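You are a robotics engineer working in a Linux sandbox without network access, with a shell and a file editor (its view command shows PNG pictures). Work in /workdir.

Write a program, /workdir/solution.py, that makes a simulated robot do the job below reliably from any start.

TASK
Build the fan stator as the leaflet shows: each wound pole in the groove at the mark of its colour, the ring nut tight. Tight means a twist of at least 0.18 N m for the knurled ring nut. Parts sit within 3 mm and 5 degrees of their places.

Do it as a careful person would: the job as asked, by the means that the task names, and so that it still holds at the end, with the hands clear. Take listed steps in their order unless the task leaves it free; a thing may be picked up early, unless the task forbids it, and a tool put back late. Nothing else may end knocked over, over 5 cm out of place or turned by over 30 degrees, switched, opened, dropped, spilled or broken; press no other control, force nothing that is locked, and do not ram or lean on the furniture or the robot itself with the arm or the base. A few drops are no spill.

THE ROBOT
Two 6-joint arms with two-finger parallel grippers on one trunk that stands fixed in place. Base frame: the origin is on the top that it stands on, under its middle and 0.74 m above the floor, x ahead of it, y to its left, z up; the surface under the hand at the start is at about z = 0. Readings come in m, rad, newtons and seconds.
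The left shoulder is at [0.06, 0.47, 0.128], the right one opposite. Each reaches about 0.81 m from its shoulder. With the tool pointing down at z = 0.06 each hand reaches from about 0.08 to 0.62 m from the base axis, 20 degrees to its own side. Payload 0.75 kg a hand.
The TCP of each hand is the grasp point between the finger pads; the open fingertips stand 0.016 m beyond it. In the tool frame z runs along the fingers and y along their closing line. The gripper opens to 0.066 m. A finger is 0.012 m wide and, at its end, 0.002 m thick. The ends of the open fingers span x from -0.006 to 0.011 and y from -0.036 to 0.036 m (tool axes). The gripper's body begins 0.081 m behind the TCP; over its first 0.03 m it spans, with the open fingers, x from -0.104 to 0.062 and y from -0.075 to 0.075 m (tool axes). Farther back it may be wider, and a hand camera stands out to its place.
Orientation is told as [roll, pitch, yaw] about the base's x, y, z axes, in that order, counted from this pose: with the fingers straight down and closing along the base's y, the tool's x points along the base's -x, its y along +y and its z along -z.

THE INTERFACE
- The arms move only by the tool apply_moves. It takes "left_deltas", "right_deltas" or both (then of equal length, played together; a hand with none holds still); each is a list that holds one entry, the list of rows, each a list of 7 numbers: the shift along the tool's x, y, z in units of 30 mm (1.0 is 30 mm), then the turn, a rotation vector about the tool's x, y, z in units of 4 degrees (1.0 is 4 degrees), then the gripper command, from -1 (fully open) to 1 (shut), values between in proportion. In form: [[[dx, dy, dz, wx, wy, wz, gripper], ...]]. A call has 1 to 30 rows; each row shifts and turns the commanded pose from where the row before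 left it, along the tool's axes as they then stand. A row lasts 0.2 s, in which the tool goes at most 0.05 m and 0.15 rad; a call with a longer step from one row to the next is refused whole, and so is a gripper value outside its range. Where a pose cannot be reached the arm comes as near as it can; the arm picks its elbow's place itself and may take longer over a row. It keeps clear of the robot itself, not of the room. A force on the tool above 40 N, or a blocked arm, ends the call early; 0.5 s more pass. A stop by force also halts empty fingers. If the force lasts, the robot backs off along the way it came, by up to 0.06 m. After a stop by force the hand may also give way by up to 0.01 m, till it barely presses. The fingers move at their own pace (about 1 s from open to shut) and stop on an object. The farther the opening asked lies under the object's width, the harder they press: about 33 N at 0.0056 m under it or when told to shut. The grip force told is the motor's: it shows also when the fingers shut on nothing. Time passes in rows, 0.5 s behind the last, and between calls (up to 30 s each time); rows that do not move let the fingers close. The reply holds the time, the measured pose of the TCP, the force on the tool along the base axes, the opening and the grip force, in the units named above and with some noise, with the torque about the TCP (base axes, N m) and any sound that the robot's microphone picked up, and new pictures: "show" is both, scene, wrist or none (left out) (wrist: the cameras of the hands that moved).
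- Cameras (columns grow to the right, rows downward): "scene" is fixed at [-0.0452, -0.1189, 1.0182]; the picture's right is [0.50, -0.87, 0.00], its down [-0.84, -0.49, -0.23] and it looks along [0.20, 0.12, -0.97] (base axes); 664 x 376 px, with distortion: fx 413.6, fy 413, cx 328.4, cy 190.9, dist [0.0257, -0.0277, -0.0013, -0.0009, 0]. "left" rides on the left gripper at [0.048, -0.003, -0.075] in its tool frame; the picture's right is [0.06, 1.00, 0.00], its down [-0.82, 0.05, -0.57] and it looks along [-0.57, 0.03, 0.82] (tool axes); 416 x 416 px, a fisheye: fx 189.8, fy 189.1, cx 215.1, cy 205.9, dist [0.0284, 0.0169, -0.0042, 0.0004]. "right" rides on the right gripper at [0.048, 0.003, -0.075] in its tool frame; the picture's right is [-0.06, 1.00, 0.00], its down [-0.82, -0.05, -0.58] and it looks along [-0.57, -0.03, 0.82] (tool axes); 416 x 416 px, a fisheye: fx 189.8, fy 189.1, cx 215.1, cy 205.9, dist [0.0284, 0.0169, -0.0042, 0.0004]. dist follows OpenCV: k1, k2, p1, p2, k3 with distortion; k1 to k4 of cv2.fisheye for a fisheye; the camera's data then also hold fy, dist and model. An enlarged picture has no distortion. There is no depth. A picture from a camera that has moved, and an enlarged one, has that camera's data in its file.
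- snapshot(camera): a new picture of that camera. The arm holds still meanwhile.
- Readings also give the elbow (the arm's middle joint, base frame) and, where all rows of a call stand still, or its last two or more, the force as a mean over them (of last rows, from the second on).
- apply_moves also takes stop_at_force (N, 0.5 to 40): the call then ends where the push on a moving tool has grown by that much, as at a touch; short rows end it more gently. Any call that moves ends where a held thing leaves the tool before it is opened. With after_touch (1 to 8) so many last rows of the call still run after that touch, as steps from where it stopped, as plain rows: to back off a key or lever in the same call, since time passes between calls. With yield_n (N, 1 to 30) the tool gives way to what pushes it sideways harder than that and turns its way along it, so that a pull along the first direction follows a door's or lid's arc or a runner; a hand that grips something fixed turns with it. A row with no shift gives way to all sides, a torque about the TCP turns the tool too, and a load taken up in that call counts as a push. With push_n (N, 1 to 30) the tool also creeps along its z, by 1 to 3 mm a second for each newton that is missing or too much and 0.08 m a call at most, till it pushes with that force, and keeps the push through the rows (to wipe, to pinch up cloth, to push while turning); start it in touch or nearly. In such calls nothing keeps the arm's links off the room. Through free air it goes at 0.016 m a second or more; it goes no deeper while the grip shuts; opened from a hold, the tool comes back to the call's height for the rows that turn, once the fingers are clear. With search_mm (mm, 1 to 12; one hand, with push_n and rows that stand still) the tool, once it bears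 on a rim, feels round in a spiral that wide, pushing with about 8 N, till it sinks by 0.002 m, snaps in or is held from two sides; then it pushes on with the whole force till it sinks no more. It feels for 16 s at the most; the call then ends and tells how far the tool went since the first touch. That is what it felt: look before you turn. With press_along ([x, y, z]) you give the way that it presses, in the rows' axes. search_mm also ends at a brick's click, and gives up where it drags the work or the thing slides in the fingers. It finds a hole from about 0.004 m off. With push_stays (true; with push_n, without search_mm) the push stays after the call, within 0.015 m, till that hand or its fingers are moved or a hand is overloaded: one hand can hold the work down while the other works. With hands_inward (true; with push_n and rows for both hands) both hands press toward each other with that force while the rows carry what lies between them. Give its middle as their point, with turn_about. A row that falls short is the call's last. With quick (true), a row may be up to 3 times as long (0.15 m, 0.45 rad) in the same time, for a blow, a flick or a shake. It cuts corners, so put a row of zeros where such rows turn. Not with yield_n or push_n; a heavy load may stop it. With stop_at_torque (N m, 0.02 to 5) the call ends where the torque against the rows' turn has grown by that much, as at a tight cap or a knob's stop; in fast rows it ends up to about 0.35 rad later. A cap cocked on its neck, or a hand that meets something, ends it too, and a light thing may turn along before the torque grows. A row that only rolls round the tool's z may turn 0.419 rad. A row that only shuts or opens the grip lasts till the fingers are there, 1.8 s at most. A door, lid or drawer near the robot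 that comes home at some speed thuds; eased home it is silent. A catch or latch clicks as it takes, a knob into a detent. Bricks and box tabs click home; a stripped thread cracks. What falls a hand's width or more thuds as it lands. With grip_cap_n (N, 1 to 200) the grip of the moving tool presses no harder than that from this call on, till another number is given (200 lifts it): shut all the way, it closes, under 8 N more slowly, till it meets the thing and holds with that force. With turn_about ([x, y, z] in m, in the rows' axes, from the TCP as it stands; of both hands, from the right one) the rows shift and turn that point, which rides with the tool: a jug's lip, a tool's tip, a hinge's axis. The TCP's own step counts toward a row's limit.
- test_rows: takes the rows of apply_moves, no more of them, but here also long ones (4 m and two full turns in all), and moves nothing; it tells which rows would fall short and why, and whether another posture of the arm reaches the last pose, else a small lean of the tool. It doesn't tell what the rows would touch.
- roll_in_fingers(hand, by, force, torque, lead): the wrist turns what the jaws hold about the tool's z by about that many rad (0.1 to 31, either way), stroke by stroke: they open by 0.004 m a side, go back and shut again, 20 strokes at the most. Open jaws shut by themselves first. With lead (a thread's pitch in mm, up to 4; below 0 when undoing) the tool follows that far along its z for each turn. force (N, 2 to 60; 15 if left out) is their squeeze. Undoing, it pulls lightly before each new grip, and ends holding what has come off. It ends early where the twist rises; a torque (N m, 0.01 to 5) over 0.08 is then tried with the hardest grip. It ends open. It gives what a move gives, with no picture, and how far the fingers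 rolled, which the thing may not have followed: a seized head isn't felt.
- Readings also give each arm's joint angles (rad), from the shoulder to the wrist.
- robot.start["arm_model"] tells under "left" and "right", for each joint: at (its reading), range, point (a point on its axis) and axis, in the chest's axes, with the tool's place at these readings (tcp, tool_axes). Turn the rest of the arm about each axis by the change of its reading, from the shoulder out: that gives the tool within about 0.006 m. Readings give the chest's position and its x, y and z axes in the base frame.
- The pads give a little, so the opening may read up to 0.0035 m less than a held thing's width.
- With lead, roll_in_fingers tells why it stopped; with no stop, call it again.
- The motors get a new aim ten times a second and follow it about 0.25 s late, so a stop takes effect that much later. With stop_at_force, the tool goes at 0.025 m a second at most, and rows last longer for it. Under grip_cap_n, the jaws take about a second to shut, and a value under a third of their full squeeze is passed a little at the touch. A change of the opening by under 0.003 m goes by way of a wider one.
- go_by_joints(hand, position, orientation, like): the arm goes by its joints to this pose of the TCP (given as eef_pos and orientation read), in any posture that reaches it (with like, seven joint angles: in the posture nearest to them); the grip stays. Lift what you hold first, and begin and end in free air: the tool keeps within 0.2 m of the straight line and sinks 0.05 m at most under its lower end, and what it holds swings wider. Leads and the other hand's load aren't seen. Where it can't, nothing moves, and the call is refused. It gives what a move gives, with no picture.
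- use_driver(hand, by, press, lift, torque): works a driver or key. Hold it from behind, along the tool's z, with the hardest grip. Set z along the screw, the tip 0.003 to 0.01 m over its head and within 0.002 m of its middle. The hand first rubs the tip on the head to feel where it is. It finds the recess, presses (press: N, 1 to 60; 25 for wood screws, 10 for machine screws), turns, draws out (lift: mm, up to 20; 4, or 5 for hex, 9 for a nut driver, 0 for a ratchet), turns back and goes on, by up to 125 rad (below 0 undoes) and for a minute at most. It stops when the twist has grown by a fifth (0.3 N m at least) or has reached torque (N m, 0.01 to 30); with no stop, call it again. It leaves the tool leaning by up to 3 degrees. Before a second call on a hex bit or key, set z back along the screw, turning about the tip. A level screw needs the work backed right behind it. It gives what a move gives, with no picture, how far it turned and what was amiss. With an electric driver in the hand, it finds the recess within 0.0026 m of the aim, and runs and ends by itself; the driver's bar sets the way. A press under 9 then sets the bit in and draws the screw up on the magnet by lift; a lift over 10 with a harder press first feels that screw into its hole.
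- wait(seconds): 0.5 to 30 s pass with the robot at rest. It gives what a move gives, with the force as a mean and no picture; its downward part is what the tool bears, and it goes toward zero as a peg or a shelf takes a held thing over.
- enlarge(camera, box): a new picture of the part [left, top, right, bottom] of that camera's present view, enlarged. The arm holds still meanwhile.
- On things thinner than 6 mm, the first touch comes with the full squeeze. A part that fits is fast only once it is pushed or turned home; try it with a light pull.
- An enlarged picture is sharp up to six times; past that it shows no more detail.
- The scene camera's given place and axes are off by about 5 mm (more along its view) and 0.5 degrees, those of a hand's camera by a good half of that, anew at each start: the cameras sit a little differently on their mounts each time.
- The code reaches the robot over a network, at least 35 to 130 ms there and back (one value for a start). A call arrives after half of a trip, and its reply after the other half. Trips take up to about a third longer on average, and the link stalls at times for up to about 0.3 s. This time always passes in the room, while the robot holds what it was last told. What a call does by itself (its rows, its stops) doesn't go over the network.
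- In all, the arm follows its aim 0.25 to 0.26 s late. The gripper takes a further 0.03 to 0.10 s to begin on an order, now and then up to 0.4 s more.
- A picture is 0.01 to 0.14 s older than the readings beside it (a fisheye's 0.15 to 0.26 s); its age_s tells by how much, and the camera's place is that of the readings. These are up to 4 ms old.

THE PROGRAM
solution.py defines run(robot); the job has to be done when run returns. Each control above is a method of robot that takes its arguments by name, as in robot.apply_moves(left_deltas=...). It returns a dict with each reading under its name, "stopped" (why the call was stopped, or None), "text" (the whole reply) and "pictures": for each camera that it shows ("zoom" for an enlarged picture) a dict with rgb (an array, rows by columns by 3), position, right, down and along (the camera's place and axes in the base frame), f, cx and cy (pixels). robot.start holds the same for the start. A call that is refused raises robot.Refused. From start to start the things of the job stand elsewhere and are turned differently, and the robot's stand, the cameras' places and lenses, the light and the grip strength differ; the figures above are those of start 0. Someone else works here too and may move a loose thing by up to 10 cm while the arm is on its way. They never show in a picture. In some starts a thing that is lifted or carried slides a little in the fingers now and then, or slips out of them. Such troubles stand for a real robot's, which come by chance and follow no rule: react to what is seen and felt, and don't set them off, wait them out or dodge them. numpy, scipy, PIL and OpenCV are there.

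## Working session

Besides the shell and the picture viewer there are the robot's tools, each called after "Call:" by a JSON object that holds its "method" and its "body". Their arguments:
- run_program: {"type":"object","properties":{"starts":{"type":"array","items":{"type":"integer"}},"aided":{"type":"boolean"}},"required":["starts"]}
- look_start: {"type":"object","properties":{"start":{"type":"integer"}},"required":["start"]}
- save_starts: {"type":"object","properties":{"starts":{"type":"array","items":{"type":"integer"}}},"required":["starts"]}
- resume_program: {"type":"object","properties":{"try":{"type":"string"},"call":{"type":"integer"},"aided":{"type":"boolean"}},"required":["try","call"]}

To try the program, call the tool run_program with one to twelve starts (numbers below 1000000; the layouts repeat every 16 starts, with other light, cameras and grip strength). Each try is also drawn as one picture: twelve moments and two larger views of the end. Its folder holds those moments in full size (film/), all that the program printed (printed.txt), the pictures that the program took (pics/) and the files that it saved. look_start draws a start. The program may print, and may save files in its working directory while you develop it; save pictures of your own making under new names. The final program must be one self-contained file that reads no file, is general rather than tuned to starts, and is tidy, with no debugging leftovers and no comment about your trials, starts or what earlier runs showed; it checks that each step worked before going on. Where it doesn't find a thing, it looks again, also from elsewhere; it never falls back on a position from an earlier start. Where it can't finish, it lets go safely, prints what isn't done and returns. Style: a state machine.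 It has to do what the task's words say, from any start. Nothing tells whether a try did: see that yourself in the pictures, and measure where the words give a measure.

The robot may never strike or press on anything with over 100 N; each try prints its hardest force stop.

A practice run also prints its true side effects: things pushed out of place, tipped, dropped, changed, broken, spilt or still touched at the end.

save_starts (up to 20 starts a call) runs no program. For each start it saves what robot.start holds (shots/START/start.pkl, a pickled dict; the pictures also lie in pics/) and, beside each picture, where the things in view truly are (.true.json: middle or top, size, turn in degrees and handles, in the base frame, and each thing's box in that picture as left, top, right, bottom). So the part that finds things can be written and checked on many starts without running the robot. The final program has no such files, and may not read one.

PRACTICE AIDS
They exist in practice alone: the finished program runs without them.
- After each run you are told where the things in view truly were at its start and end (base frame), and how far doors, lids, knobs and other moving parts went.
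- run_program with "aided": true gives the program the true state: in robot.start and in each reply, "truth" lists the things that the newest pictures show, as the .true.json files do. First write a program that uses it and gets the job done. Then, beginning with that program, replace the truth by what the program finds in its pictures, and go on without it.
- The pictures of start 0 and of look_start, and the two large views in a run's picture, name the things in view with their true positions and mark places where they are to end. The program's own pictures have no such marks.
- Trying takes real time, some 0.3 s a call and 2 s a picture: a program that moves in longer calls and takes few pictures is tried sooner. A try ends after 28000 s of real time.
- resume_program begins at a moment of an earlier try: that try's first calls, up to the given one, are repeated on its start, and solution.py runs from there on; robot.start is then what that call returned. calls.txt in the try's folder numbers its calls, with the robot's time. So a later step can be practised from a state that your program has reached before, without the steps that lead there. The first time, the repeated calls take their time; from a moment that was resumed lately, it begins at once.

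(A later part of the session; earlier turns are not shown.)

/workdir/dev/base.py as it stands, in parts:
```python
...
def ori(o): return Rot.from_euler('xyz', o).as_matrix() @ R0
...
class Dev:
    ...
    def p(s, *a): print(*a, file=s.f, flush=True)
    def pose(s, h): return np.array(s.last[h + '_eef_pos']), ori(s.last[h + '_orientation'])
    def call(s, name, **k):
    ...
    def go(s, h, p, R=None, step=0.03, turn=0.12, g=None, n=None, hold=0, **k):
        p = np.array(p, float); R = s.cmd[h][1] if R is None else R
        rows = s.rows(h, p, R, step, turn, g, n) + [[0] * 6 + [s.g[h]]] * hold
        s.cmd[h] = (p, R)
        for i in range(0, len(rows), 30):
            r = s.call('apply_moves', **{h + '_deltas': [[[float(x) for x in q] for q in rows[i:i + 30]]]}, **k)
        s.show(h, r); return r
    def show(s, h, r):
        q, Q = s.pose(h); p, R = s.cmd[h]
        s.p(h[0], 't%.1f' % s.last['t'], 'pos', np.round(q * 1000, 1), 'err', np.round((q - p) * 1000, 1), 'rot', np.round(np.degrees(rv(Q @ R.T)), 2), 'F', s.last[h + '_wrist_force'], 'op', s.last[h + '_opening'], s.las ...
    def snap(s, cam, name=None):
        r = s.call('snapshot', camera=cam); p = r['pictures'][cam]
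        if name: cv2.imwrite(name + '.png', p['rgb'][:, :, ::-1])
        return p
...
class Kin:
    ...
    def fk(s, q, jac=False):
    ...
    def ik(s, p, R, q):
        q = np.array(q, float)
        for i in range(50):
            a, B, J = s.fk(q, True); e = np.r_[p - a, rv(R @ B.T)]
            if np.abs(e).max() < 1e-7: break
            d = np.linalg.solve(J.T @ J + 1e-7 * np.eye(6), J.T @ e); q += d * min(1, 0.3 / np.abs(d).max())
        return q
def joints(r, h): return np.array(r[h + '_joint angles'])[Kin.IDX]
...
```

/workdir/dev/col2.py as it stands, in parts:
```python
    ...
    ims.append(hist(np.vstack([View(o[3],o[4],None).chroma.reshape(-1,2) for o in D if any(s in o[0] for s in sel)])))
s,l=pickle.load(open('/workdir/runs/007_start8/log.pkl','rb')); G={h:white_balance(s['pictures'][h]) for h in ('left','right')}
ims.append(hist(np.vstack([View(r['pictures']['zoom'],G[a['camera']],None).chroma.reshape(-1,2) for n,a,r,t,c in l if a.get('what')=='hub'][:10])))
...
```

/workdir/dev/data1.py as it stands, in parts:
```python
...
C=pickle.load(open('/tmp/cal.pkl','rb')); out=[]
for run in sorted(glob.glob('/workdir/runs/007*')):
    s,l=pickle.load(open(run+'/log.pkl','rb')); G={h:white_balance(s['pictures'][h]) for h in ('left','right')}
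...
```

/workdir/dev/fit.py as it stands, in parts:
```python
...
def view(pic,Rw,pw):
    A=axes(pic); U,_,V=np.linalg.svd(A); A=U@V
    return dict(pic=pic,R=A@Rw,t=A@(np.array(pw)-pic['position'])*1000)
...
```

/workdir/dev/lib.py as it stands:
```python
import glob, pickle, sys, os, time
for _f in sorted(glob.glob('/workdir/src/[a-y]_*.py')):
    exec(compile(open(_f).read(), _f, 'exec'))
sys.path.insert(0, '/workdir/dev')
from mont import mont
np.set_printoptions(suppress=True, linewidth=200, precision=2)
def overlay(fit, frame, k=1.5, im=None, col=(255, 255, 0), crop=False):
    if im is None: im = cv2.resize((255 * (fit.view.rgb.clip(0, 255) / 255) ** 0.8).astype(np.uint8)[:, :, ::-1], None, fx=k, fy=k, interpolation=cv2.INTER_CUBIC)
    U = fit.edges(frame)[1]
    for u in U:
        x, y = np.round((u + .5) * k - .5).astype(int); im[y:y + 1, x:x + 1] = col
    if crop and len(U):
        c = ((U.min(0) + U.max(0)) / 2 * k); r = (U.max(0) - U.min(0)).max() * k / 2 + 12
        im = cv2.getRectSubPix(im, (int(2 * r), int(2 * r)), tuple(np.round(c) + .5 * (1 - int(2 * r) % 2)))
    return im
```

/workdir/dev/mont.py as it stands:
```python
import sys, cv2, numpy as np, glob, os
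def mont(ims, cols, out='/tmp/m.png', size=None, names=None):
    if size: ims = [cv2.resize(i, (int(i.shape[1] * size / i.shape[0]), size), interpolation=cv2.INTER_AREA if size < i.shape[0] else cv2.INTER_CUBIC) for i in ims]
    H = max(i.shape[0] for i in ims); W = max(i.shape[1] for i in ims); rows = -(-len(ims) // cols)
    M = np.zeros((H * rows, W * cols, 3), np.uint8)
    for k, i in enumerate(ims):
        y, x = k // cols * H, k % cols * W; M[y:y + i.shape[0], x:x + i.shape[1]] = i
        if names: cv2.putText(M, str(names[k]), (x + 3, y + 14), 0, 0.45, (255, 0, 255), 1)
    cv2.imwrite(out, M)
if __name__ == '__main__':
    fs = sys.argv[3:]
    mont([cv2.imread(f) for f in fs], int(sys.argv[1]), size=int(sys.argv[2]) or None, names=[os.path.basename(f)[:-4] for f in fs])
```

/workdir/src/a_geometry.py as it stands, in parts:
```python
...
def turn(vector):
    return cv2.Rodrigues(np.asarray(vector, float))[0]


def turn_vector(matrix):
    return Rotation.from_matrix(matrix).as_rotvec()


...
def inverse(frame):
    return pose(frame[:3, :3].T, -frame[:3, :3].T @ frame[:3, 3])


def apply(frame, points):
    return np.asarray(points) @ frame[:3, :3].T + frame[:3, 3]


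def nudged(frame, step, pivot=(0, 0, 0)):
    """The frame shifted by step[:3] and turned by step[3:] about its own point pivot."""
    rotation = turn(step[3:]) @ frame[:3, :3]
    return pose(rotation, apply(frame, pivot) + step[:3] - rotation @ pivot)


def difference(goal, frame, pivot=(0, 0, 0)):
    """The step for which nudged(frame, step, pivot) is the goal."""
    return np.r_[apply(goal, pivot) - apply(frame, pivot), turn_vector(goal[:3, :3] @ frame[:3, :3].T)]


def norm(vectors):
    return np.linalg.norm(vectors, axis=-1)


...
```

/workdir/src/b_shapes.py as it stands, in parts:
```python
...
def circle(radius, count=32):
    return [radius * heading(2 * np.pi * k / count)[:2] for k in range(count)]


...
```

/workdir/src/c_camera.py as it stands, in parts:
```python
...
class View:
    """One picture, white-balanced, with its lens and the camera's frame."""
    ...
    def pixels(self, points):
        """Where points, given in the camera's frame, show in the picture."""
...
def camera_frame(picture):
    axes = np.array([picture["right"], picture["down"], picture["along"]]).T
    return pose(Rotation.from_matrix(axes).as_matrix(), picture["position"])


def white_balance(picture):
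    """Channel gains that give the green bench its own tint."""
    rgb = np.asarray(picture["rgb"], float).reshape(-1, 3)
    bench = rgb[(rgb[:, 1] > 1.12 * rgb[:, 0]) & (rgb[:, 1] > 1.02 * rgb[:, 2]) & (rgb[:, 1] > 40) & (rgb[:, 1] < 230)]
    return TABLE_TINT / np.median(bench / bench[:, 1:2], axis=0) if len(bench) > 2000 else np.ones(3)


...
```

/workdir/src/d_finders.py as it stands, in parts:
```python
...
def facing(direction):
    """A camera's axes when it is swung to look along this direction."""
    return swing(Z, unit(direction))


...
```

View /workdir/start0/pics/000_scene.png

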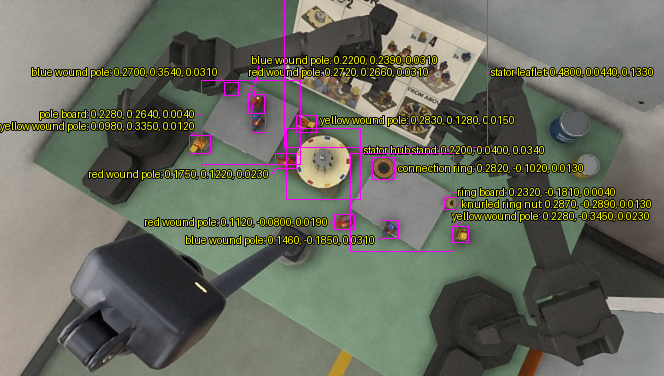

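```bash
cd /workdir; cat dev/cal2.py; python3 - <<'E'
import json,glob,pickle
import numpy as np
s=pickle.load(open('shots/0/start.pkl','rb'))
print(s['arm_model'])
for i in range(16):
    T={}
    for f in glob.glob(f'shots/{i}/pics/*.true.json')+glob.glob(f'shots/{i}/*.true.json'):
        d=json.load(open(f))
        d=d if isinstance(d,list) else d.get('things',d)
        for t in d: T[(t['name'],tuple(t['centre']))]=t
    if i==0: print(list(T.values())[:3]); print(set(k[0] for k in T))
E
```

```text
from lib import *
import base
D=pickle.load(open('/tmp/cal.pkl','rb'))
def grav(K,q):
    p,R,J=K.fk(q,True); z=R[:,2]; out=np.zeros(6)
    Rr=np.eye(3); t=np.zeros(3); A=[];P=[]
    for a,pp,d in zip(K.ax,K.pt,q-K.at):
        A.append(Rr@a);P.append(Rr@pp+t); Q=turn(a*d); t=Rr@(pp-Q@pp)+t; Rr=Rr@Q
    M=[(1,0.79,P[1]*.3+P[2]*.7),(2,0.32,P[2]*.4+P[3]*.6),(3,0.41,P[3]*.5+P[4]*.5),(5,0.75,p-z*0.12)]
    for j in range(6): out[j]=sum(m*9.81*A[j]@np.cross(c-P[j],-Z) for k,m,c in M if k>=j)
    return out
for mode in ('off','off+sag','off+sag+lash'):
  print(mode)
  for run,(am,H,obs,s) in D.items():
    for h in ('left','right'):
        O=[o for o in obs if o[0]==h]
        if len(O)<8: continue
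        K=base.Kin(s,h); Q=[K.ik(o[2][:3,3],o[2][:3,:3],o[1]) for o in O]; G=[grav(K,q) for q in Q]
        Sg=[np.sign(q-p) for q,p in zip(Q,[Q[0]]+Q[:-1])]
        def res(x):
            r=[]
            for o,q,g,sg in zip(O,Q,G,Sg):
                d=x[:6].copy()
                if 'sag' in mode: d+=x[12:18]*g
                if 'lash' in mode: d-=x[18:24]*sg
                p,R=K.fk(q+d); C=pose(R,p)@inverse(o[2])@o[3]@nudged(np.eye(4),x[6:12])
                r.append(difference(C@o[4],nudged(H,np.r_[0,0,0,0,0,x[24]]),Z*.03)*[1e3,1e3,1e3,200,200,200])
            return np.r_[np.concatenate(r),x[:6]*10,x[6:9]*200,x[9:12]*100,x[12:18]*20,x[18:24]*30,x[24]*10]
        r=least_squares(res,np.zeros(25),loss='soft_l1',x_scale=.01); e=r.fun[:6*len(O)].reshape(-1,6); x=r.x
        print(run[-7:],h[0],len(O),'res',np.median(np.abs(e),0)*1.48*[1,1,1,.286,.286,.286],'off',np.round(x[:6]*1e3),'cam',np.round(x[6:12]*1e3,1),*(['sag',np.round(x[13:17]*1e3,1)] if 'sag' in mode else []),*(['lash',np.round(x[18:24]*1e3,1)] if 'lash' in mode else []),round(x[24]/DEG,1))
{'left': {'at': [0.96988, 0.67125, 0.0, 0.59568, 0.00087, 1.89176, 0.96779], 'range': [[-3.05433, 3.05433], [-1.81514, 1.22173], [0.0, 0.0], [0.03491, 3.10669], [-3.05433, 3.05433], [-1.8326, 2.19911], [-3.05433, 3.05433]], 'point': [[0.06, 0.47, -0.048], [0.06, 0.47, 0.0], [0.06, 0.47, 0.0], [0.1918, 0.2776, 0.1979], [0.2997, 0.1202, 0.2578], [0.3537, 0.0415, 0.2877], [0.3526, 0.043, 0.183]], 'axis': [[0.0, 0.0, -1.0], [0.8248, 0.5654, 0.0], [0.0, 0.0, 0.0], [0.8248, 0.5654, 0.0], [-0.5394, 0.787, -0.2993], [0.825, 0.5651, -0.0009], [0.0103, -0.0136, 0.9999]], 'slides': [False, False, False, False, False, False, False], 'tcp': [0.3517, 0.0442, 0.088], 'tool_axes': [[-1.0, 0.0015, 0.0096], [0.0016, 0.9999, 0.0136],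 [-0.0096, 0.0136, -0.9999]]}, 'right': {'at': [0.85748, -0.00925, 0.0, 1.37794, -0.00017, 1.78408, 0.85626], 'range': [[-3.05433, 3.05433], [-1.81514, 1.22173], [0.0, 0.0], [0.03491, 3.10669], [-3.05433, 3.05433], [-1.8326, 2.19911], [-3.05433, 3.05433]], 'point': [[0.06, -0.47, -0.048], [0.06, -0.47, 0.0], [0.06, -0.47, 0.0], [0.0971, -0.4271, 0.3006], [0.2254, -0.2789, 0.3407], [0.2895, -0.2049, 0.3608], [0.2887, -0.2058, 0.2561]], 'axis': [[0.0, 0.0, 1.0], [-0.7561, 0.6544, 0.0], [0.0, 0.0, 0.0], [-0.7561, 0.6544, 0.0], [0.6411, 0.7407, 0.2008], [-0.7561, 0.6544, -0.0002], [-0.0071, -0.0085, -0.9999]], 'slides': [False, False, False, False, False, False, False], 'tcp': [0.2881, -0.2066, 0.1611], 'tool_axes': [[-1.0, -0.0003, 0.0063], [-0.0004, 1.0, -0.0085], [-0.0063, -0.0085, -0.9999]]}}
[{'name': 'red wound pole', 'centre': [0.272, 0.266, 0.031], 'size': [0.038, 0.034, 0.045], 'yaw': 179.0, 'tilt': 0, 'foot_top_z': [0.008, 0.053], 'box': [346, 68, 389, 109]}, {'name': 'yellow wound pole', 'centre': [0.098, 0.335, 0.012], 'size': [0.038, 0.034, 0.045], 'yaw': 88.0, 'tilt': 90, 'foot_top_z': [-0.01, 0.034]}, {'name': 'blue wound pole', 'centre': [0.146, -0.185, 0.031], 'size': [0.038, 0.034, 0.045], 'yaw': -11.0, 'tilt': 0, 'foot_top_z': [0.008, 0.053]}]
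{'pole board', 'ring board', 'yellow wound pole', 'stator leaflet', 'stator hub stand', 'blue wound pole', 'connection ring', 'red wound pole', 'knurled ring nut'}
```

```bash
cd /workdir; cat > dev/layouts.py <<'E'
import json,glob,pickle
import numpy as np
def layout(i):
    T={}
    for f in glob.glob(f'/workdir/shots/{i}/pics/*.true.json')+glob.glob(f'/workdir/shots/{i}/*.true.json'):
        d=json.load(open(f))
        d=d if isinstance(d,list) else d.get('things',d)
        for t in d: T[(t['name'],tuple(t['centre']))]=t
    return list(T.values())
if __name__=='__main__':
    import matplotlib; matplotlib.use('Agg')
E
python3 - <<'E'
import sys; sys.path.insert(0,'/workdir/dev')
from layouts import *
import cv2
ims=[]
for i in range(16):
    L=layout(i); im=np.full((300,440,3),255,np.uint8); k=400
    def P(x,y): return (int(220-y*k),int(250-x*k))
    for s in (1,-1): cv2.circle(im,P(.06,.47*s),int(.09*k),(0,0,0),1)
    cv2.circle(im,P(0,0),int(.04*k),(0,0,0),-1)
    for t in sorted(L,key=lambda t:'board' not in t['name']):
        x,y,z=t['centre']; a=np.radians(t['yaw']); n=t['name']
        if 'board' in n or 'leaflet' in n:
            sx,sy=t['size'][:2]; c=np.array([[1,1],[1,-1],[-1,-1],[-1,1]])*[sx/2,sy/2]@np.array([[np.cos(a),np.sin(a)],[-np.sin(a),np.cos(a)]])+[x,y]
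            cv2.polylines(im,[np.array([P(*q) for q in c])],True,(150,150,150))
        elif 'hub' in n: cv2.circle(im,P(x,y),int(.069*k),(100,100,100),1)
        elif 'pole' in n:
            col={'r':(0,0,255),'y':(0,190,220),'b':(255,0,0)}[n[0]]
            cv2.circle(im,P(x,y),7,col,-1 if t['tilt']<5 else 1); cv2.line(im,P(x,y),P(x-.035*np.cos(a),y-.035*np.sin(a)),(0,0,0),1)
            if t['tilt']>=5: cv2.putText(im,str(t['tilt']),tuple(np.array(P(x,y))+[8,4]),0,.35,(0,0,0))
        else: cv2.circle(im,P(x,y),int(t['size'][0]*k/2),(0,120,0),2)
    cv2.putText(im,f"{i} n={sum('wound' in t['name'] for t in L)}",(3,14),0,.5,(0,0,0)); cv2.rectangle(im,(0,0),(439,299),(0,0,0)); ims.append(im)
from mont import mont
mont(ims,4)
E
```

```text
(no output)
```

View /tmp/m.png

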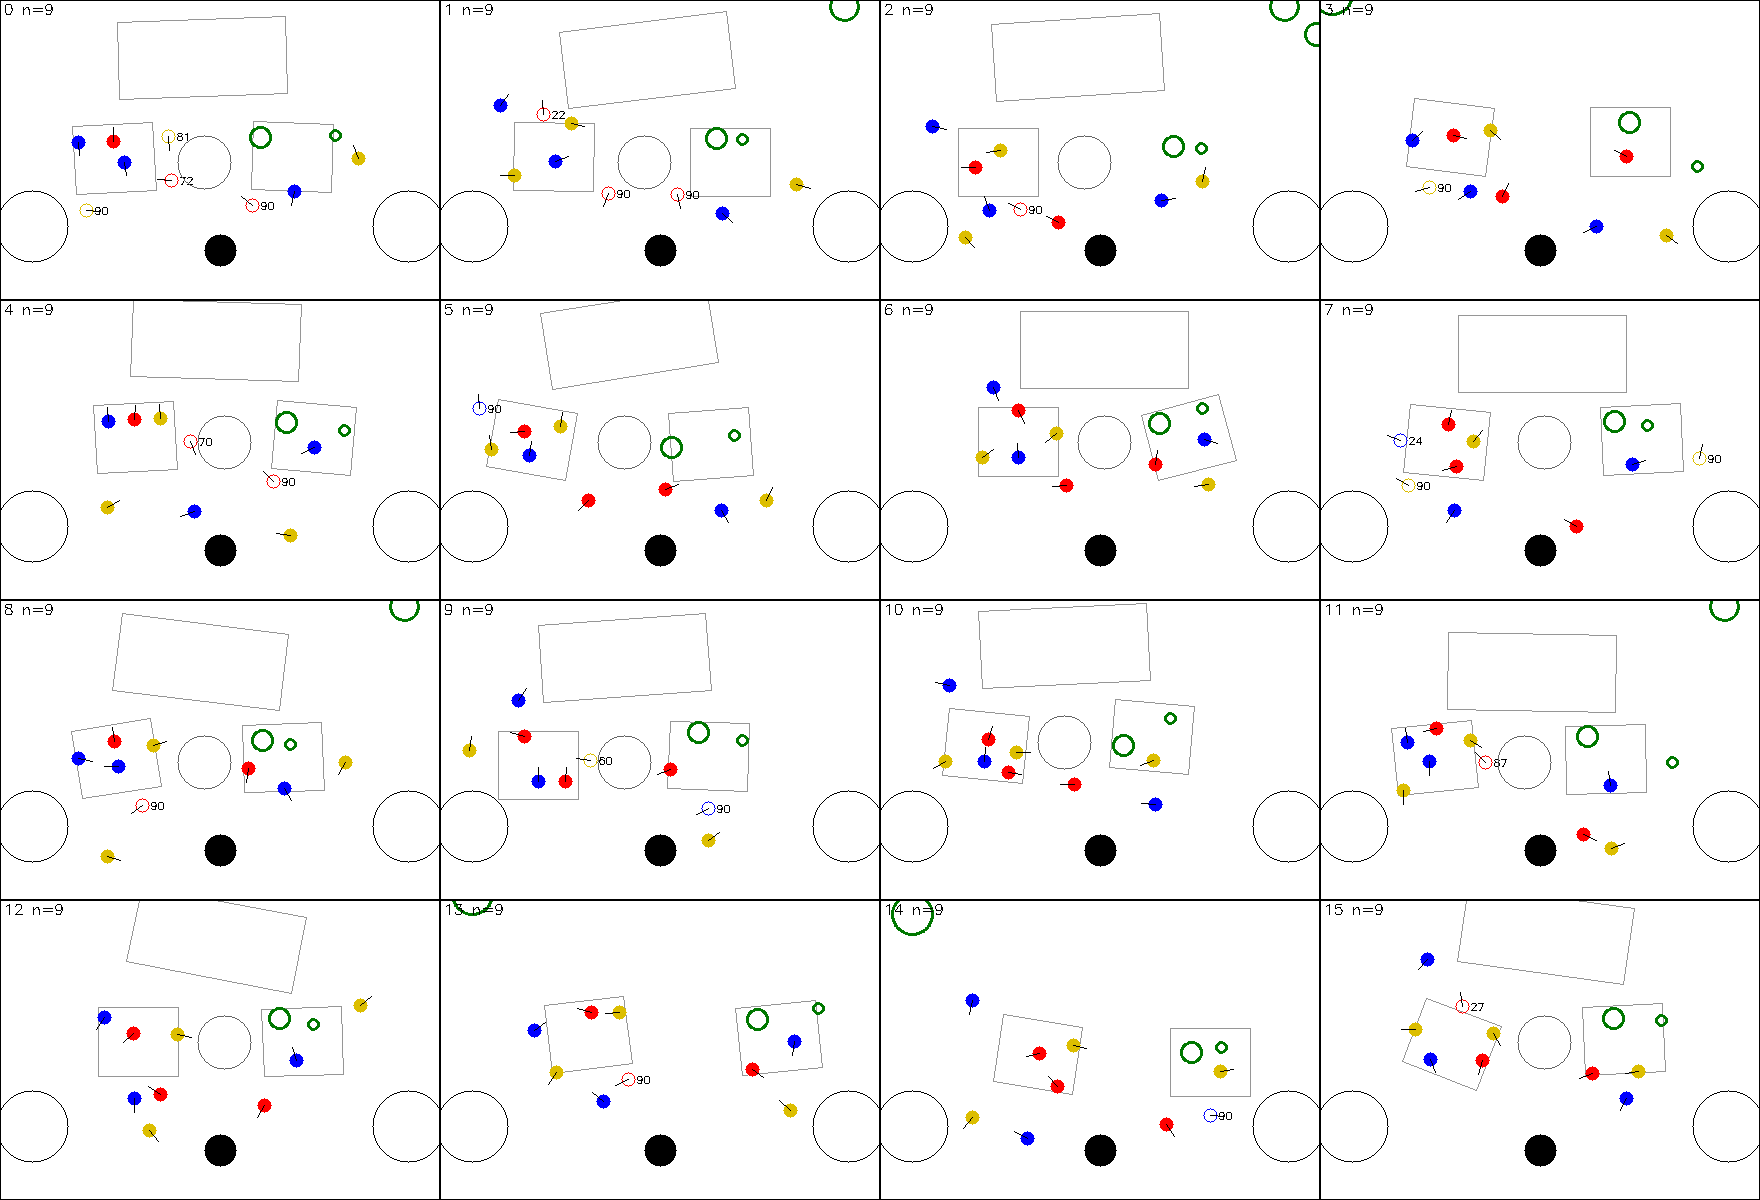

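```bash
cd /workdir/dev; cat > k1.py <<'E'
from lib import *
import base
np.set_printoptions(precision=4)
s,l=pickle.load(open('/workdir/runs/007_start0/log.pkl','rb'))
for h in ('left','right'):
    K=base.Kin(s,h); R=np.eye(3); t=np.zeros(3)
    for a,p,d in zip(K.ax,K.pt,-K.at):
        print(h,R@a,R@p+t); Q=turn(a*d); t=R@(p-Q@p)+t; R=R@Q
    print(K.fk(np.zeros(6)))
    c=s['pictures'][h]; T=pose(base.ori(s[h+'_orientation']),s[h+'_eef_pos']); print(inverse(T)@camera_frame(c))
import matplotlib; matplotlib.use('Agg'); import matplotlib.pyplot as plt
fig,ax=plt.subplots(3,6,figsize=(17,8))
for run in sorted(glob.glob('/workdir/runs/007*')):
  s,l=pickle.load(open(run+'/log.pkl','rb'))
  for h in ('left','right'):
    K=base.Kin(s,h); D=[]
    for n,a,r,_,c in l:
        if n=='apply_moves' and h+'_deltas' in a and not r['stopped']:
            q=K.ik(np.array(r[h+'_eef_pos']),base.ori(r[h+'_orientation']),base.joints(r,h)); qc=K.ik(*c[h],q); J=K.fk(q,True)[2]
            D.append(np.r_[q-qc,J.T@np.r_[r[h+'_wrist_force'],r[h+'_wrist_torque']],q])
    D=np.array(D); D=D[np.abs(D[:,:6]).max(1)<.12]; dq=np.diff(D[:,12:],axis=0,prepend=D[:1,12:])
    for j in range(6):
        ax[0,j].plot(D[:,j]*1e3,D[:,6+j],'.' if h=='left' else 'x',ms=3); ax[1,j].plot(dq[:,j],D[:,j]*1e3,'.' if h=='left' else 'x',ms=3)
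        ax[2,j].scatter(D[:,12+j],D[:,j]*1e3,c=np.where(dq[:,j]>0,'r','b'),s=4)
plt.tight_layout(); plt.savefig('/tmp/m.png',dpi=80)
E
python3 k1.py
```

```text
left [ 0.  0. -1.] [0.06 0.47 0.08]
left [-0.  1.  0.] [0.06  0.47  0.128]
left [-0.  1.  0.] [0.1195 0.4699 0.428 ]
left [ 0.0001  0.0001 -1.    ] [0.1195 0.4699 0.628 ]
left [0.0001 1.     0.0001] [0.1195 0.47   0.728 ]
left [ 0.0001 -0.     -1.    ] [0.1196 0.47   0.8328]
(array([0.1195, 0.4699, 0.9278]), array([[ 1.    ,  0.001 , -0.0008],
       [-0.001 ,  1.    ,  0.    ],
       [ 0.0008, -0.    ,  1.    ]]))
[[ 0.06   -0.8176 -0.5726  0.0473]
 [ 0.9982  0.0499  0.0333 -0.0034]
 [ 0.0014 -0.5736  0.8191 -0.0753]
 [ 0.      0.      0.      1.    ]]
right [0. 0. 1.] [ 0.06 -0.47  0.08]
right [0.0001 1.     0.    ] [ 0.06  -0.47   0.128]
right [0.0001 1.     0.    ] [ 0.1195 -0.47    0.4281]
right [-0.0001 -0.      1.    ] [ 0.1196 -0.47    0.6281]
right [ 0.0001  1.     -0.    ] [ 0.1195 -0.47    0.7281]
right [-0.0001  0.      1.    ] [ 0.1196 -0.47    0.8328]
(array([ 0.1195, -0.47  ,  0.9278]), array([[ 1.    , -0.0006, -0.0009],
       [ 0.0006,  1.    ,  0.    ],
       [ 0.0009, -0.    ,  1.    ]]))
[[-0.0594 -0.8171 -0.5735  0.0485]
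 [ 0.9982 -0.0473 -0.0359  0.003 ]
 [ 0.0022 -0.5746  0.8184 -0.0754]
 [ 0.      0.      0.      1.    ]]Traceback (most recent call last):
  File "/workdir/dev/k1.py", line 11, in <module>
    import matplotlib; matplotlib.use('Agg'); import matplotlib.pyplot as plt
    ^^^^^^^^^^^^^^^^^
ModuleNotFoundError: No module named 'matplotlib'
```

```bash
cd /workdir/dev; cat > plot.py <<'E'
import cv2, numpy as np
COL=[(200,0,0),(0,0,220),(0,150,0),(0,140,255),(200,0,200),(120,120,0),(0,0,0),(128,128,128)]
def plot(series,title='',w=330,h=240,line=False,equal=False):
    im=np.full((h,w,3),255,np.uint8); S=[(np.asarray(s[0],float),np.asarray(s[1],float)) for s in series]
    xs=np.concatenate([s[0] for s in S]); ys=np.concatenate([s[1] for s in S]); x0,x1,y0,y1=xs.min(),xs.max()+1e-9,ys.min(),ys.max()+1e-9
    if equal:
        k=max((x1-x0)/(w-50),(y1-y0)/(h-40)); x1=x0+k*(w-50); y1=y0+k*(h-40)
    f=lambda x,y:(int(42+(x-x0)/(x1-x0)*(w-50)),int(h-20-(y-y0)/(y1-y0)*(h-40)))
    def ticks(a,b):
        st=10**np.floor(np.log10((b-a)/2.5)); st*=[m for m in (1,2,5,10) if (b-a)/(st*m)<7][0]; return np.arange(np.ceil(a/st),np.floor(b/st)+1)*st
    for t in ticks(x0,x1): cv2.line(im,f(t,y0),f(t,y1),(225,)*3); cv2.putText(im,'%g'%t,(f(t,y0)[0]-10,h-5),0,.35,(0,0,0))
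    for t in ticks(y0,y1): cv2.line(im,f(x0,t),f(x1,t),(225,)*3); cv2.putText(im,'%g'%t,(1,f(x0,t)[1]+4),0,.35,(0,0,0))
    for i,(x,y) in enumerate(S):
        P=[f(a,b) for a,b in zip(x,y)]
        for p in P: cv2.circle(im,p,1 if len(P)>60 or line else 2,COL[i%8],-1)
        if line and len(P)>1: cv2.polylines(im,[np.array(P)],False,COL[i%8],1,cv2.LINE_AA)
    cv2.putText(im,title,(45,13),0,.42,(0,0,0)); return im
E
cat > k1.py <<'E'
from lib import *
import base
from plot import plot
A=[]
for run in sorted(glob.glob('/workdir/runs/007*')):
  s,l=pickle.load(open(run+'/log.pkl','rb'))
  for h in ('left','right'):
    K=base.Kin(s,h); D=[]
    for n,a,r,_,c in l:
        if n=='apply_moves' and h+'_deltas' in a and not r['stopped']:
            q=K.ik(np.array(r[h+'_eef_pos']),base.ori(r[h+'_orientation']),base.joints(r,h)); qc=K.ik(*c[h],q); J=K.fk(q,True)[2]
            D.append(np.r_[q-qc,J.T@np.r_[r[h+'_wrist_force'],r[h+'_wrist_torque']],q,K.fk(q)[0]-K.pt[1],h=='left'])
    D=np.array(D); D=np.c_[D,np.diff(D[:,12:18],axis=0,prepend=D[:1,12:18])]; A.append(D[np.abs(D[:,:6]).max(1)<.12])
ims=[plot([(D[:,j]*1e3,D[:,6+j]) for D in A],f'J{j+1} torque vs lag',280) for j in range(6)]
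D=np.vstack(A); L=D[:,21]>0
ims+=[plot([(np.hypot(D[m,18],D[m,19]),D[m,j]*1e3) for m in (L&(D[:,22+j]>0.03),L&(D[:,22+j]<-0.03),~L&(D[:,22+j]>0.03),~L&(D[:,22+j]<-0.03))],f'J{j+1} lag vs r (L+,L-,R+,R-)',280) for j in range(6)]
mont(ims,6); pickle.dump(A,open('/tmp/lag.pkl','wb'))
E
python3 k1.py
```

```text
(no output)
```

View /tmp/m.png

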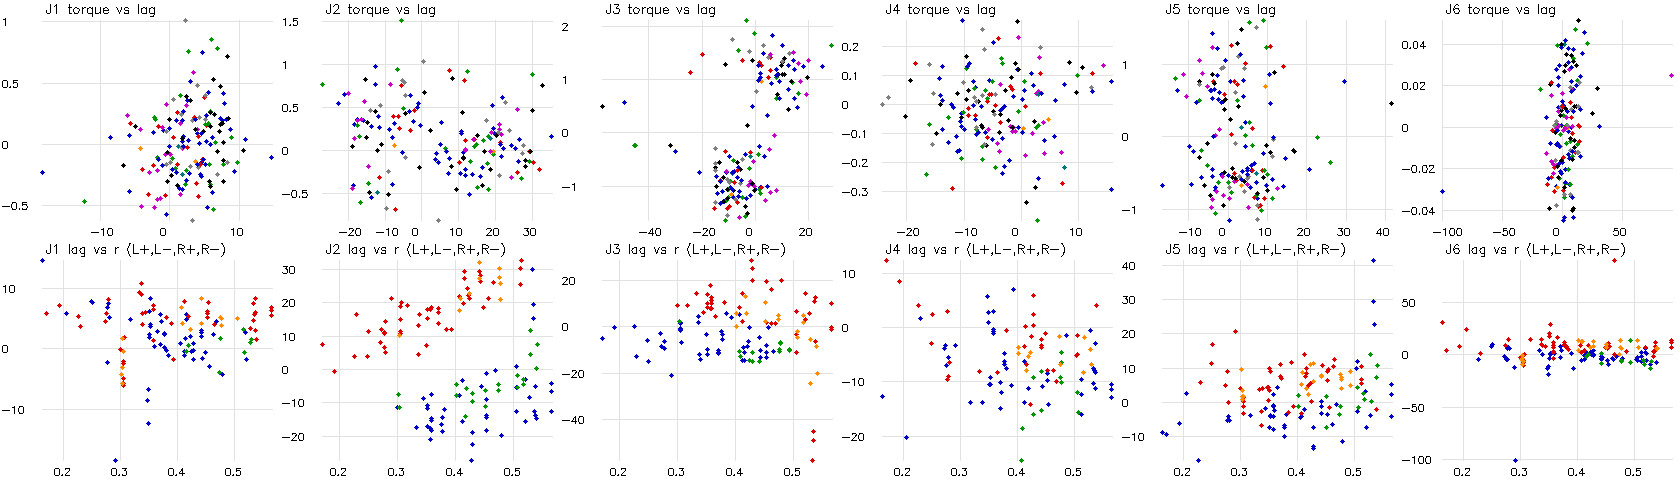

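```bash
cd /workdir; cat > src/e_arm.py <<'E'
# ---------------------------------------------------------------- one arm: geometry, motion and camera

UPPER_ARM, FOREARM, HAND = np.array([0.0595, 0.0, 0.3]), 0.3, 0.1997
JOINTS = [0, 1, 3, 4, 5, 6]
WIDEST = 66 * MM


def spin(axis, angles):
    cross = np.cross(np.eye(3), axis)
    angles = np.asarray(angles)[..., None, None]
    return np.eye(3) + np.sin(angles) * cross + (1 - np.cos(angles)) * (cross @ cross)


class Arm:
    """Joint angles here are the true ones: the readings plus offsets that the camera has measured."""

    def __init__(self, robot, side):
        self.robot, self.side = robot, side
        model = robot.start["arm_model"][side]
        self.shoulder = np.add(model["point"][1], robot.start["chest position"])
        self.signs = np.where([1, 0, 0, 1, 0, 1], -1.0 if side == "left" else 1.0, 1.0)
        self.limits = np.array(model["range"])[JOINTS].T
        self.offsets, self.opening_asked = np.zeros(6), WIDEST
        self.read(robot.start)
        self.command = self.reading.copy()
        picture = robot.start["pictures"][side]
        self.mount = self.mount_given = inverse(self.tool) @ camera_frame(picture)
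        self.gains = white_balance(picture)
        self.lens = View(picture, self.gains, self.camera)

    def links(self, joints):
        """Axes of upper arm and forearm, and the tool's frame, for one or many postures."""
        q = np.moveaxis(np.asarray(joints) * self.signs, -1, 0)
        upper = spin(Z, q[0]) @ spin(Y, q[1])
        fore = upper @ spin(Y, q[2])
        tool = np.zeros(q.shape[1:] + (4, 4))
        tool[..., :3, :3], tool[..., 3, 3] = fore @ spin(Z, q[3]) @ spin(Y, q[4]) @ spin(Z, q[5]), 1
        tool[..., :3, 3] = self.shoulder + upper @ UPPER_ARM + fore[..., 2] * FOREARM + tool[..., :3, 2] * HAND
        return upper, fore, tool

    def forward(self, joints):
        return self.links(joints)[2]

    def solve(self, tool):
        """Joint angles, elbow up, for one or many tool frames; not a number where out of reach."""
        x, y, z = np.moveaxis(tool[..., :3, 3] - tool[..., :3, 2] * HAND - self.shoulder, -1, 0)
        length, crook = norm(UPPER_ARM), np.arctan2(UPPER_ARM[0], UPPER_ARM[2])
        cosine = (x * x + y * y + z * z - length ** 2 - FOREARM ** 2) / (2 * length * FOREARM)
        bend = np.arccos(np.where(np.abs(cosine) < 1, cosine, np.nan))
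        waist = np.arctan2(y, x)
        lean = np.arctan2(np.hypot(x, y), z) - np.arctan2(FOREARM * np.sin(bend), length + FOREARM * np.cos(bend))
        wrist = spin(Y, -lean - bend) @ spin(Z, -waist) @ tool[..., :3, :3]
        return self.signs * np.stack([waist, lean - crook, bend + crook, np.arctan2(wrist[..., 1, 2], wrist[..., 0, 2]),
                                      np.arccos(np.clip(wrist[..., 2, 2], -1, 1)),
                                      np.arctan2(wrist[..., 2, 1], -wrist[..., 2, 0])], -1)

    @property
    def joints(self):
        return self.reading + self.offsets

    @property
    def tool(self):
        return self.forward(self.joints)

    @property
    def camera(self):
        return self.tool @ self.mount

    def read(self, reply):
        side = self.side
        self.reading = np.array(reply[side + "_joint angles"])[JOINTS]
        self.opening, self.squeeze = reply[side + "_opening"], reply[side + "_grip_force"]
        self.force = np.array(reply.get(side + "_mean force", reply[side + "_wrist_force"]))
        self.torque = np.array(reply[side + "_wrist_torque"])

    def send(self, commands, **options):
        """Plays commanded joint angles as rows; returns why the arm stopped early, or None."""
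        frames = self.forward(np.vstack([self.command, commands]))
        grip = float(np.clip(1 - 2 * self.opening_asked / WIDEST, -1, 1))
        steps = [inverse(a) @ b for a, b in zip(frames, frames[1:])]
        rows = [[*map(float, np.r_[s[:3, 3] / 0.03, turn_vector(s[:3, :3]) / (4 * DEG)].round(9)), grip] for s in steps]
        for first in range(0, len(rows), 30):
            reply = self.robot.apply_moves(**{self.side + "_deltas": [rows[first:first + 30]]}, **options)
            self.read(reply)
            self.told = reply["text"]
            self.command = self.reading.copy() if reply["stopped"] else np.array(commands[:first + 30][-1])
            if reply["stopped"]:
                return reply["stopped"]
        return None

    def synchronise(self):
        """Makes the commanded pose known exactly."""
        tool = self.forward(self.reading)
        self.command = self.reading.copy()
        self.read(self.robot.go_by_joints(
            hand=self.side, position=tool[:3, 3].tolist(), like=np.insert(self.reading, 2, 0).tolist(),
            orientation=Rotation.from_matrix(tool[:3, :3] @ TOOL_DOWN).as_euler("xyz").tolist()))

    def timed(self, path, stride):
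        """Rows along a path of postures, at most stride (m) each, that start and end gently."""
        fine = np.vstack([np.linspace(a, b, 12, endpoint=False) for a, b in zip(path, path[1:])] + [path[-1]])
        frames = self.forward(fine)
        turns = np.arccos(np.clip((np.einsum("nij,nij->n", frames[1:, :3, :3], frames[:-1, :3, :3]) - 1) / 2, -1, 1))
        cost = np.max([norm(np.diff(frames[:, :3, 3], axis=0)) / stride, turns / min(0.14, 5 * stride),
                       np.abs(np.diff(fine, axis=0)).max(1) / 0.16], axis=0)
        done = np.r_[0, np.cumsum(cost + 1e-9)]
        count = int(done[-1]) + 2
        speeds = np.minimum(np.minimum(np.arange(count), np.arange(count)[::-1]) + 0.5, 1)
        marks = np.cumsum(speeds) / speeds.sum() * done[-1]
        return np.stack([np.interp(marks, done, column) for column in fine.T], -1)

    def lag(self, joints, directions):
        """By how much friction and weight leave each joint off its command after a move in these directions."""
        reach = norm((self.forward(joints)[..., :3, 3] - self.shoulder)[..., :2])[..., None]
        middle = np.array([0, 1, 0, 0, 0, 0]) * (reach - 0.25) * 0.04
        half = np.array([3, 6, 9, 4, 5, 4]) * MM + np.array([0, 1, 0, 0, 0, 0]) * reach * 0.025
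        return middle - half * directions

    def follow(self, path, stride=0.045, **options):
        """Goes from where the arm is through the postures, with commands that lead each joint by its friction."""
        wanted = self.timed(np.vstack([self.joints, path]), stride)
        lags, lag, anchor = [], self.reading - self.command, self.joints
        for joints in wanted:
            moving = np.abs(joints - anchor) > 0.001
            lag = np.where(moving, self.lag(joints, np.sign(joints - anchor)), lag)
            anchor = np.where(moving, joints, anchor)
            lags.append(lag)
        return self.send(self.spaced(wanted - lags - self.offsets), **options)

    def spaced(self, commands):
        """The commands, with rows put in wherever a step is longer than a row may be."""
        ends = np.vstack([self.command, commands])
        frames = self.forward(ends)
        steps = np.array([difference(b, a) for a, b in zip(frames, frames[1:])])
        counts = np.maximum(norm(steps[:, :3]) / 0.0495, norm(steps[:, 3:]) / 0.149).astype(int) + 1
        return np.vstack([np.linspace(a, b, n + 1)[1:] for a, b, n in zip(ends, ends[1:], counts)])

    def line(self, goal, start=None):
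        """Postures along the straight way to a tool frame."""
        start = self.tool if start is None else start
        step = difference(goal, start)
        count = int(norm(step[:3]) / 0.01 + norm(step[3:]) / 0.1) + 2
        return self.solve(np.array([nudged(start, step * s) for s in np.linspace(0, 1, count)[1:]]))

    def grip(self, opening, **options):
        self.opening_asked = opening
        return self.send([self.command], **options)

    def snapshot(self):
        return View(self.robot.snapshot(camera=self.side)["pictures"][self.side], self.gains, self.camera)

    def close_up(self, point, radius):
        """An enlarged picture of the ball round the point, or None where the camera can't see it."""
        middle = apply(inverse(self.camera), point)
        if middle[2] < 0.45 * norm(middle):
            return None
        rim = self.lens.pixels(middle + radius * np.array([X, Y, -X, -Y]) @ facing(middle).T)
        half = int(np.clip(np.ptp(rim, axis=0).max() / 2, 35, 150))
        left, top = np.clip((rim.min(0) + rim.max(0)) / 2, half, self.lens.size - half).astype(int) - half
        box = [int(left), int(top), int(left + 2 * half), int(top + 2 * half)]
        return View(self.robot.enlarge(camera=self.side, box=box)["pictures"]["zoom"], self.gains, self.camera)
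E
cat > dev/harness.py <<'E'
"""dev only: logs calls, pickles checkpoints"""
import pickle, time, cv2, numpy as np
class Logged:
    def __init__(s, robot, base=0):
        s.r = robot; s.start = robot.start; s.Refused = robot.Refused; s.log = []; s.f = open('log.txt', 'w'); s.base = base; s.t = robot.start.get('t', 0); s.truth = {}; s.t0 = time.time(); s.note(robot.start)
    def note(s, r):
        if r.get('truth'): s.last_truth = r['truth']
        for t in r.get('truth') or []: s.truth[(t['name'], tuple(t['centre']))] = t
    def p(s, *a): print('[%d t%.0f]' % (s.n, s.t), *a, file=s.f, flush=True)
    @property
    def n(s): return s.base + len(s.log)
    def __getattr__(s, name):
        if name.startswith('_') or name in ('r', 'last_truth'): raise AttributeError(name)
        def call(**k):
            t = time.time(); r = getattr(s.r, name)(**k); s.t = r.get('t', s.t); s.note(r)
            s.log.append((name, k, r, time.time() - t)); return r
        return call
    def save(s): pickle.dump((s.start, s.log), open('log.pkl', 'wb'))
def save_view(view, name): cv2.imwrite(name + '.png', (255 * (view.rgb.clip(0, 255) / 255) ** 0.8).astype(np.uint8)[:, :, ::-1])
E
cd dev; python3 - <<'E'
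from lib import *
import base, types
s,l=pickle.load(open('/workdir/runs/007_start0/log.pkl','rb'))
for h in ('left','right'):
    a=Arm(types.SimpleNamespace(start=s),h); E=[]
    for n,_,r,_,c in l:
        if n=='apply_moves':
            a.read(r); T=pose(base.ori(r[h+'_orientation']),r[h+'_eef_pos']); E.append(np.r_[difference(T,a.tool),a.solve(T)-a.joints]*1e3)
    print(np.mean(E,0),np.std(E,0),r[h+'_joint angles'],r[h+'_eef_pos'],r[h+'_orientation'],r['chest position'],r['chest axes'])
E
```

```text
Traceback (most recent call last):
  File "<stdin>", line 9, in <module>
KeyError: 'left_joint angles'
```

```bash
cd /workdir/dev; python3 - <<'E'
from lib import *
import base, types
s,l=pickle.load(open('/workdir/runs/007_start0/log.pkl','rb'))
for n,a,r,_,c in l:
    if n=='apply_moves' and 'left_joint angles' not in r: print(list(a), list(r), r['text'][:1200]); break
for n,a,r,_,c in l:
    if n=='apply_moves': print(list(a), list(r), r['text'][:1200]); break
for h in ('left','right'):
    a=Arm(types.SimpleNamespace(start=s),h); E=[]
    for n,k,r,_,c in l:
        if n=='apply_moves' and h+'_deltas' in k:
            a.read(r); T=pose(base.ori(r[h+'_orientation']),r[h+'_eef_pos']); E.append(np.r_[difference(T,a.tool),a.solve(T)-a.joints]*1e3); last=r
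    r=last; print(np.mean(E,0),np.std(E,0),r[h+'_joint angles'],r[h+'_eef_pos'],r[h+'_orientation'],r['chest position'],r['chest axes'])
E
```

```text
['left_deltas'] ['stopped', 'text', 't', 'left_eef_pos', 'left_orientation', 'left_wrist_force', 'left_wrist_torque', 'left_opening', 'left_grip_force', 'left_joint angles', 'left_elbow', 'right_eef_pos', 'right_orientation', 'right_wrist_force', 'right_wrist_torque', 'right_opening', 'right_grip_force', 'right_joint angles', 'right_elbow', "left joints allow a turn about the tool's z of", 'chest position', 'chest axes', 'truth', 'pictures'] t: 3.2
left_eef_pos: [0.3005, 0.2302, 0.2181]
left_orientation: [0.006, 0.009, -0.003]
left_wrist_force: [1.5, -2.3, 2.4]
left_wrist_torque: [0.08, 0.01, 0.0]
left_opening: 0.0659
left_grip_force: 0.1
left_joint angles: [0.782, -0.059, 0.0, 1.674, 0.003, 1.538, 0.778]
left_elbow: [0.0898, 0.44, 0.431]
right_eef_pos: [0.2882, -0.2066, 0.2891]
right_orientation: [-0.008, 0.007, 0.0]
right_wrist_force: [0.4, -0.7, 0.4]
right_wrist_torque: [0.0, -0.01, -0.01]
right_opening: 0.0659
right_grip_force: 0.1
right_joint angles: [0.857, -0.009, 0.0, 1.379, 0.0, 1.784, 0.857]
right_elbow: [0.0969, -0.4271, 0.4291]
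left joints allow a turn about the tool's z of: [3.84, -2.269]
chest position: [-0.0001, -0.0001, 0.128]
chest axes: [[1.0, 0.0, 0.0], [0.0, 1.0, 0.0], [0.0, 0.0, 1.0]]
[ 0.11 -0.01 -0.02 -0.19 -0.06  0.73 -0.22 -0.19  0.51 -0.15 -0.51  0.5 ] [0.23 0.24 0.29 1.04 1.02 0.98 0.78 1.66 2.72 0.97 1.8  0.91] [0.162, -0.164, 0.0, 1.859, 0.016, 1.456, 0.157] [0.361, 0.4174, 0.1969] [-0.014, 0.011, -0.001] [-0.0001, -0.0001, 0.128] [[1.0, 0.0, 0.0], [0.0, 1.0, 0.0], [0.0, 0.0, 1.0]]
[ 0.1   0.17 -0.02  0.17 -0.   -0.75 -0.07  0.57 -0.8   0.02 -0.02  0.86] [0.28 0.26 0.34 1.27 1.23 1.05 0.78 0.75 0.74 1.23 1.07 1.2 ] [1.169, 0.117, 0.0, 1.543, -0.037, 1.44, 0.726] [0.2237, -0.1035, 0.1929] [0.0, -0.056, 0.445] [-0.0001, -0.0001, 0.128] [[1.0, 0.0, 0.0], [0.0, 1.0, 0.0], [0.0, 0.0, 1.0]]
```

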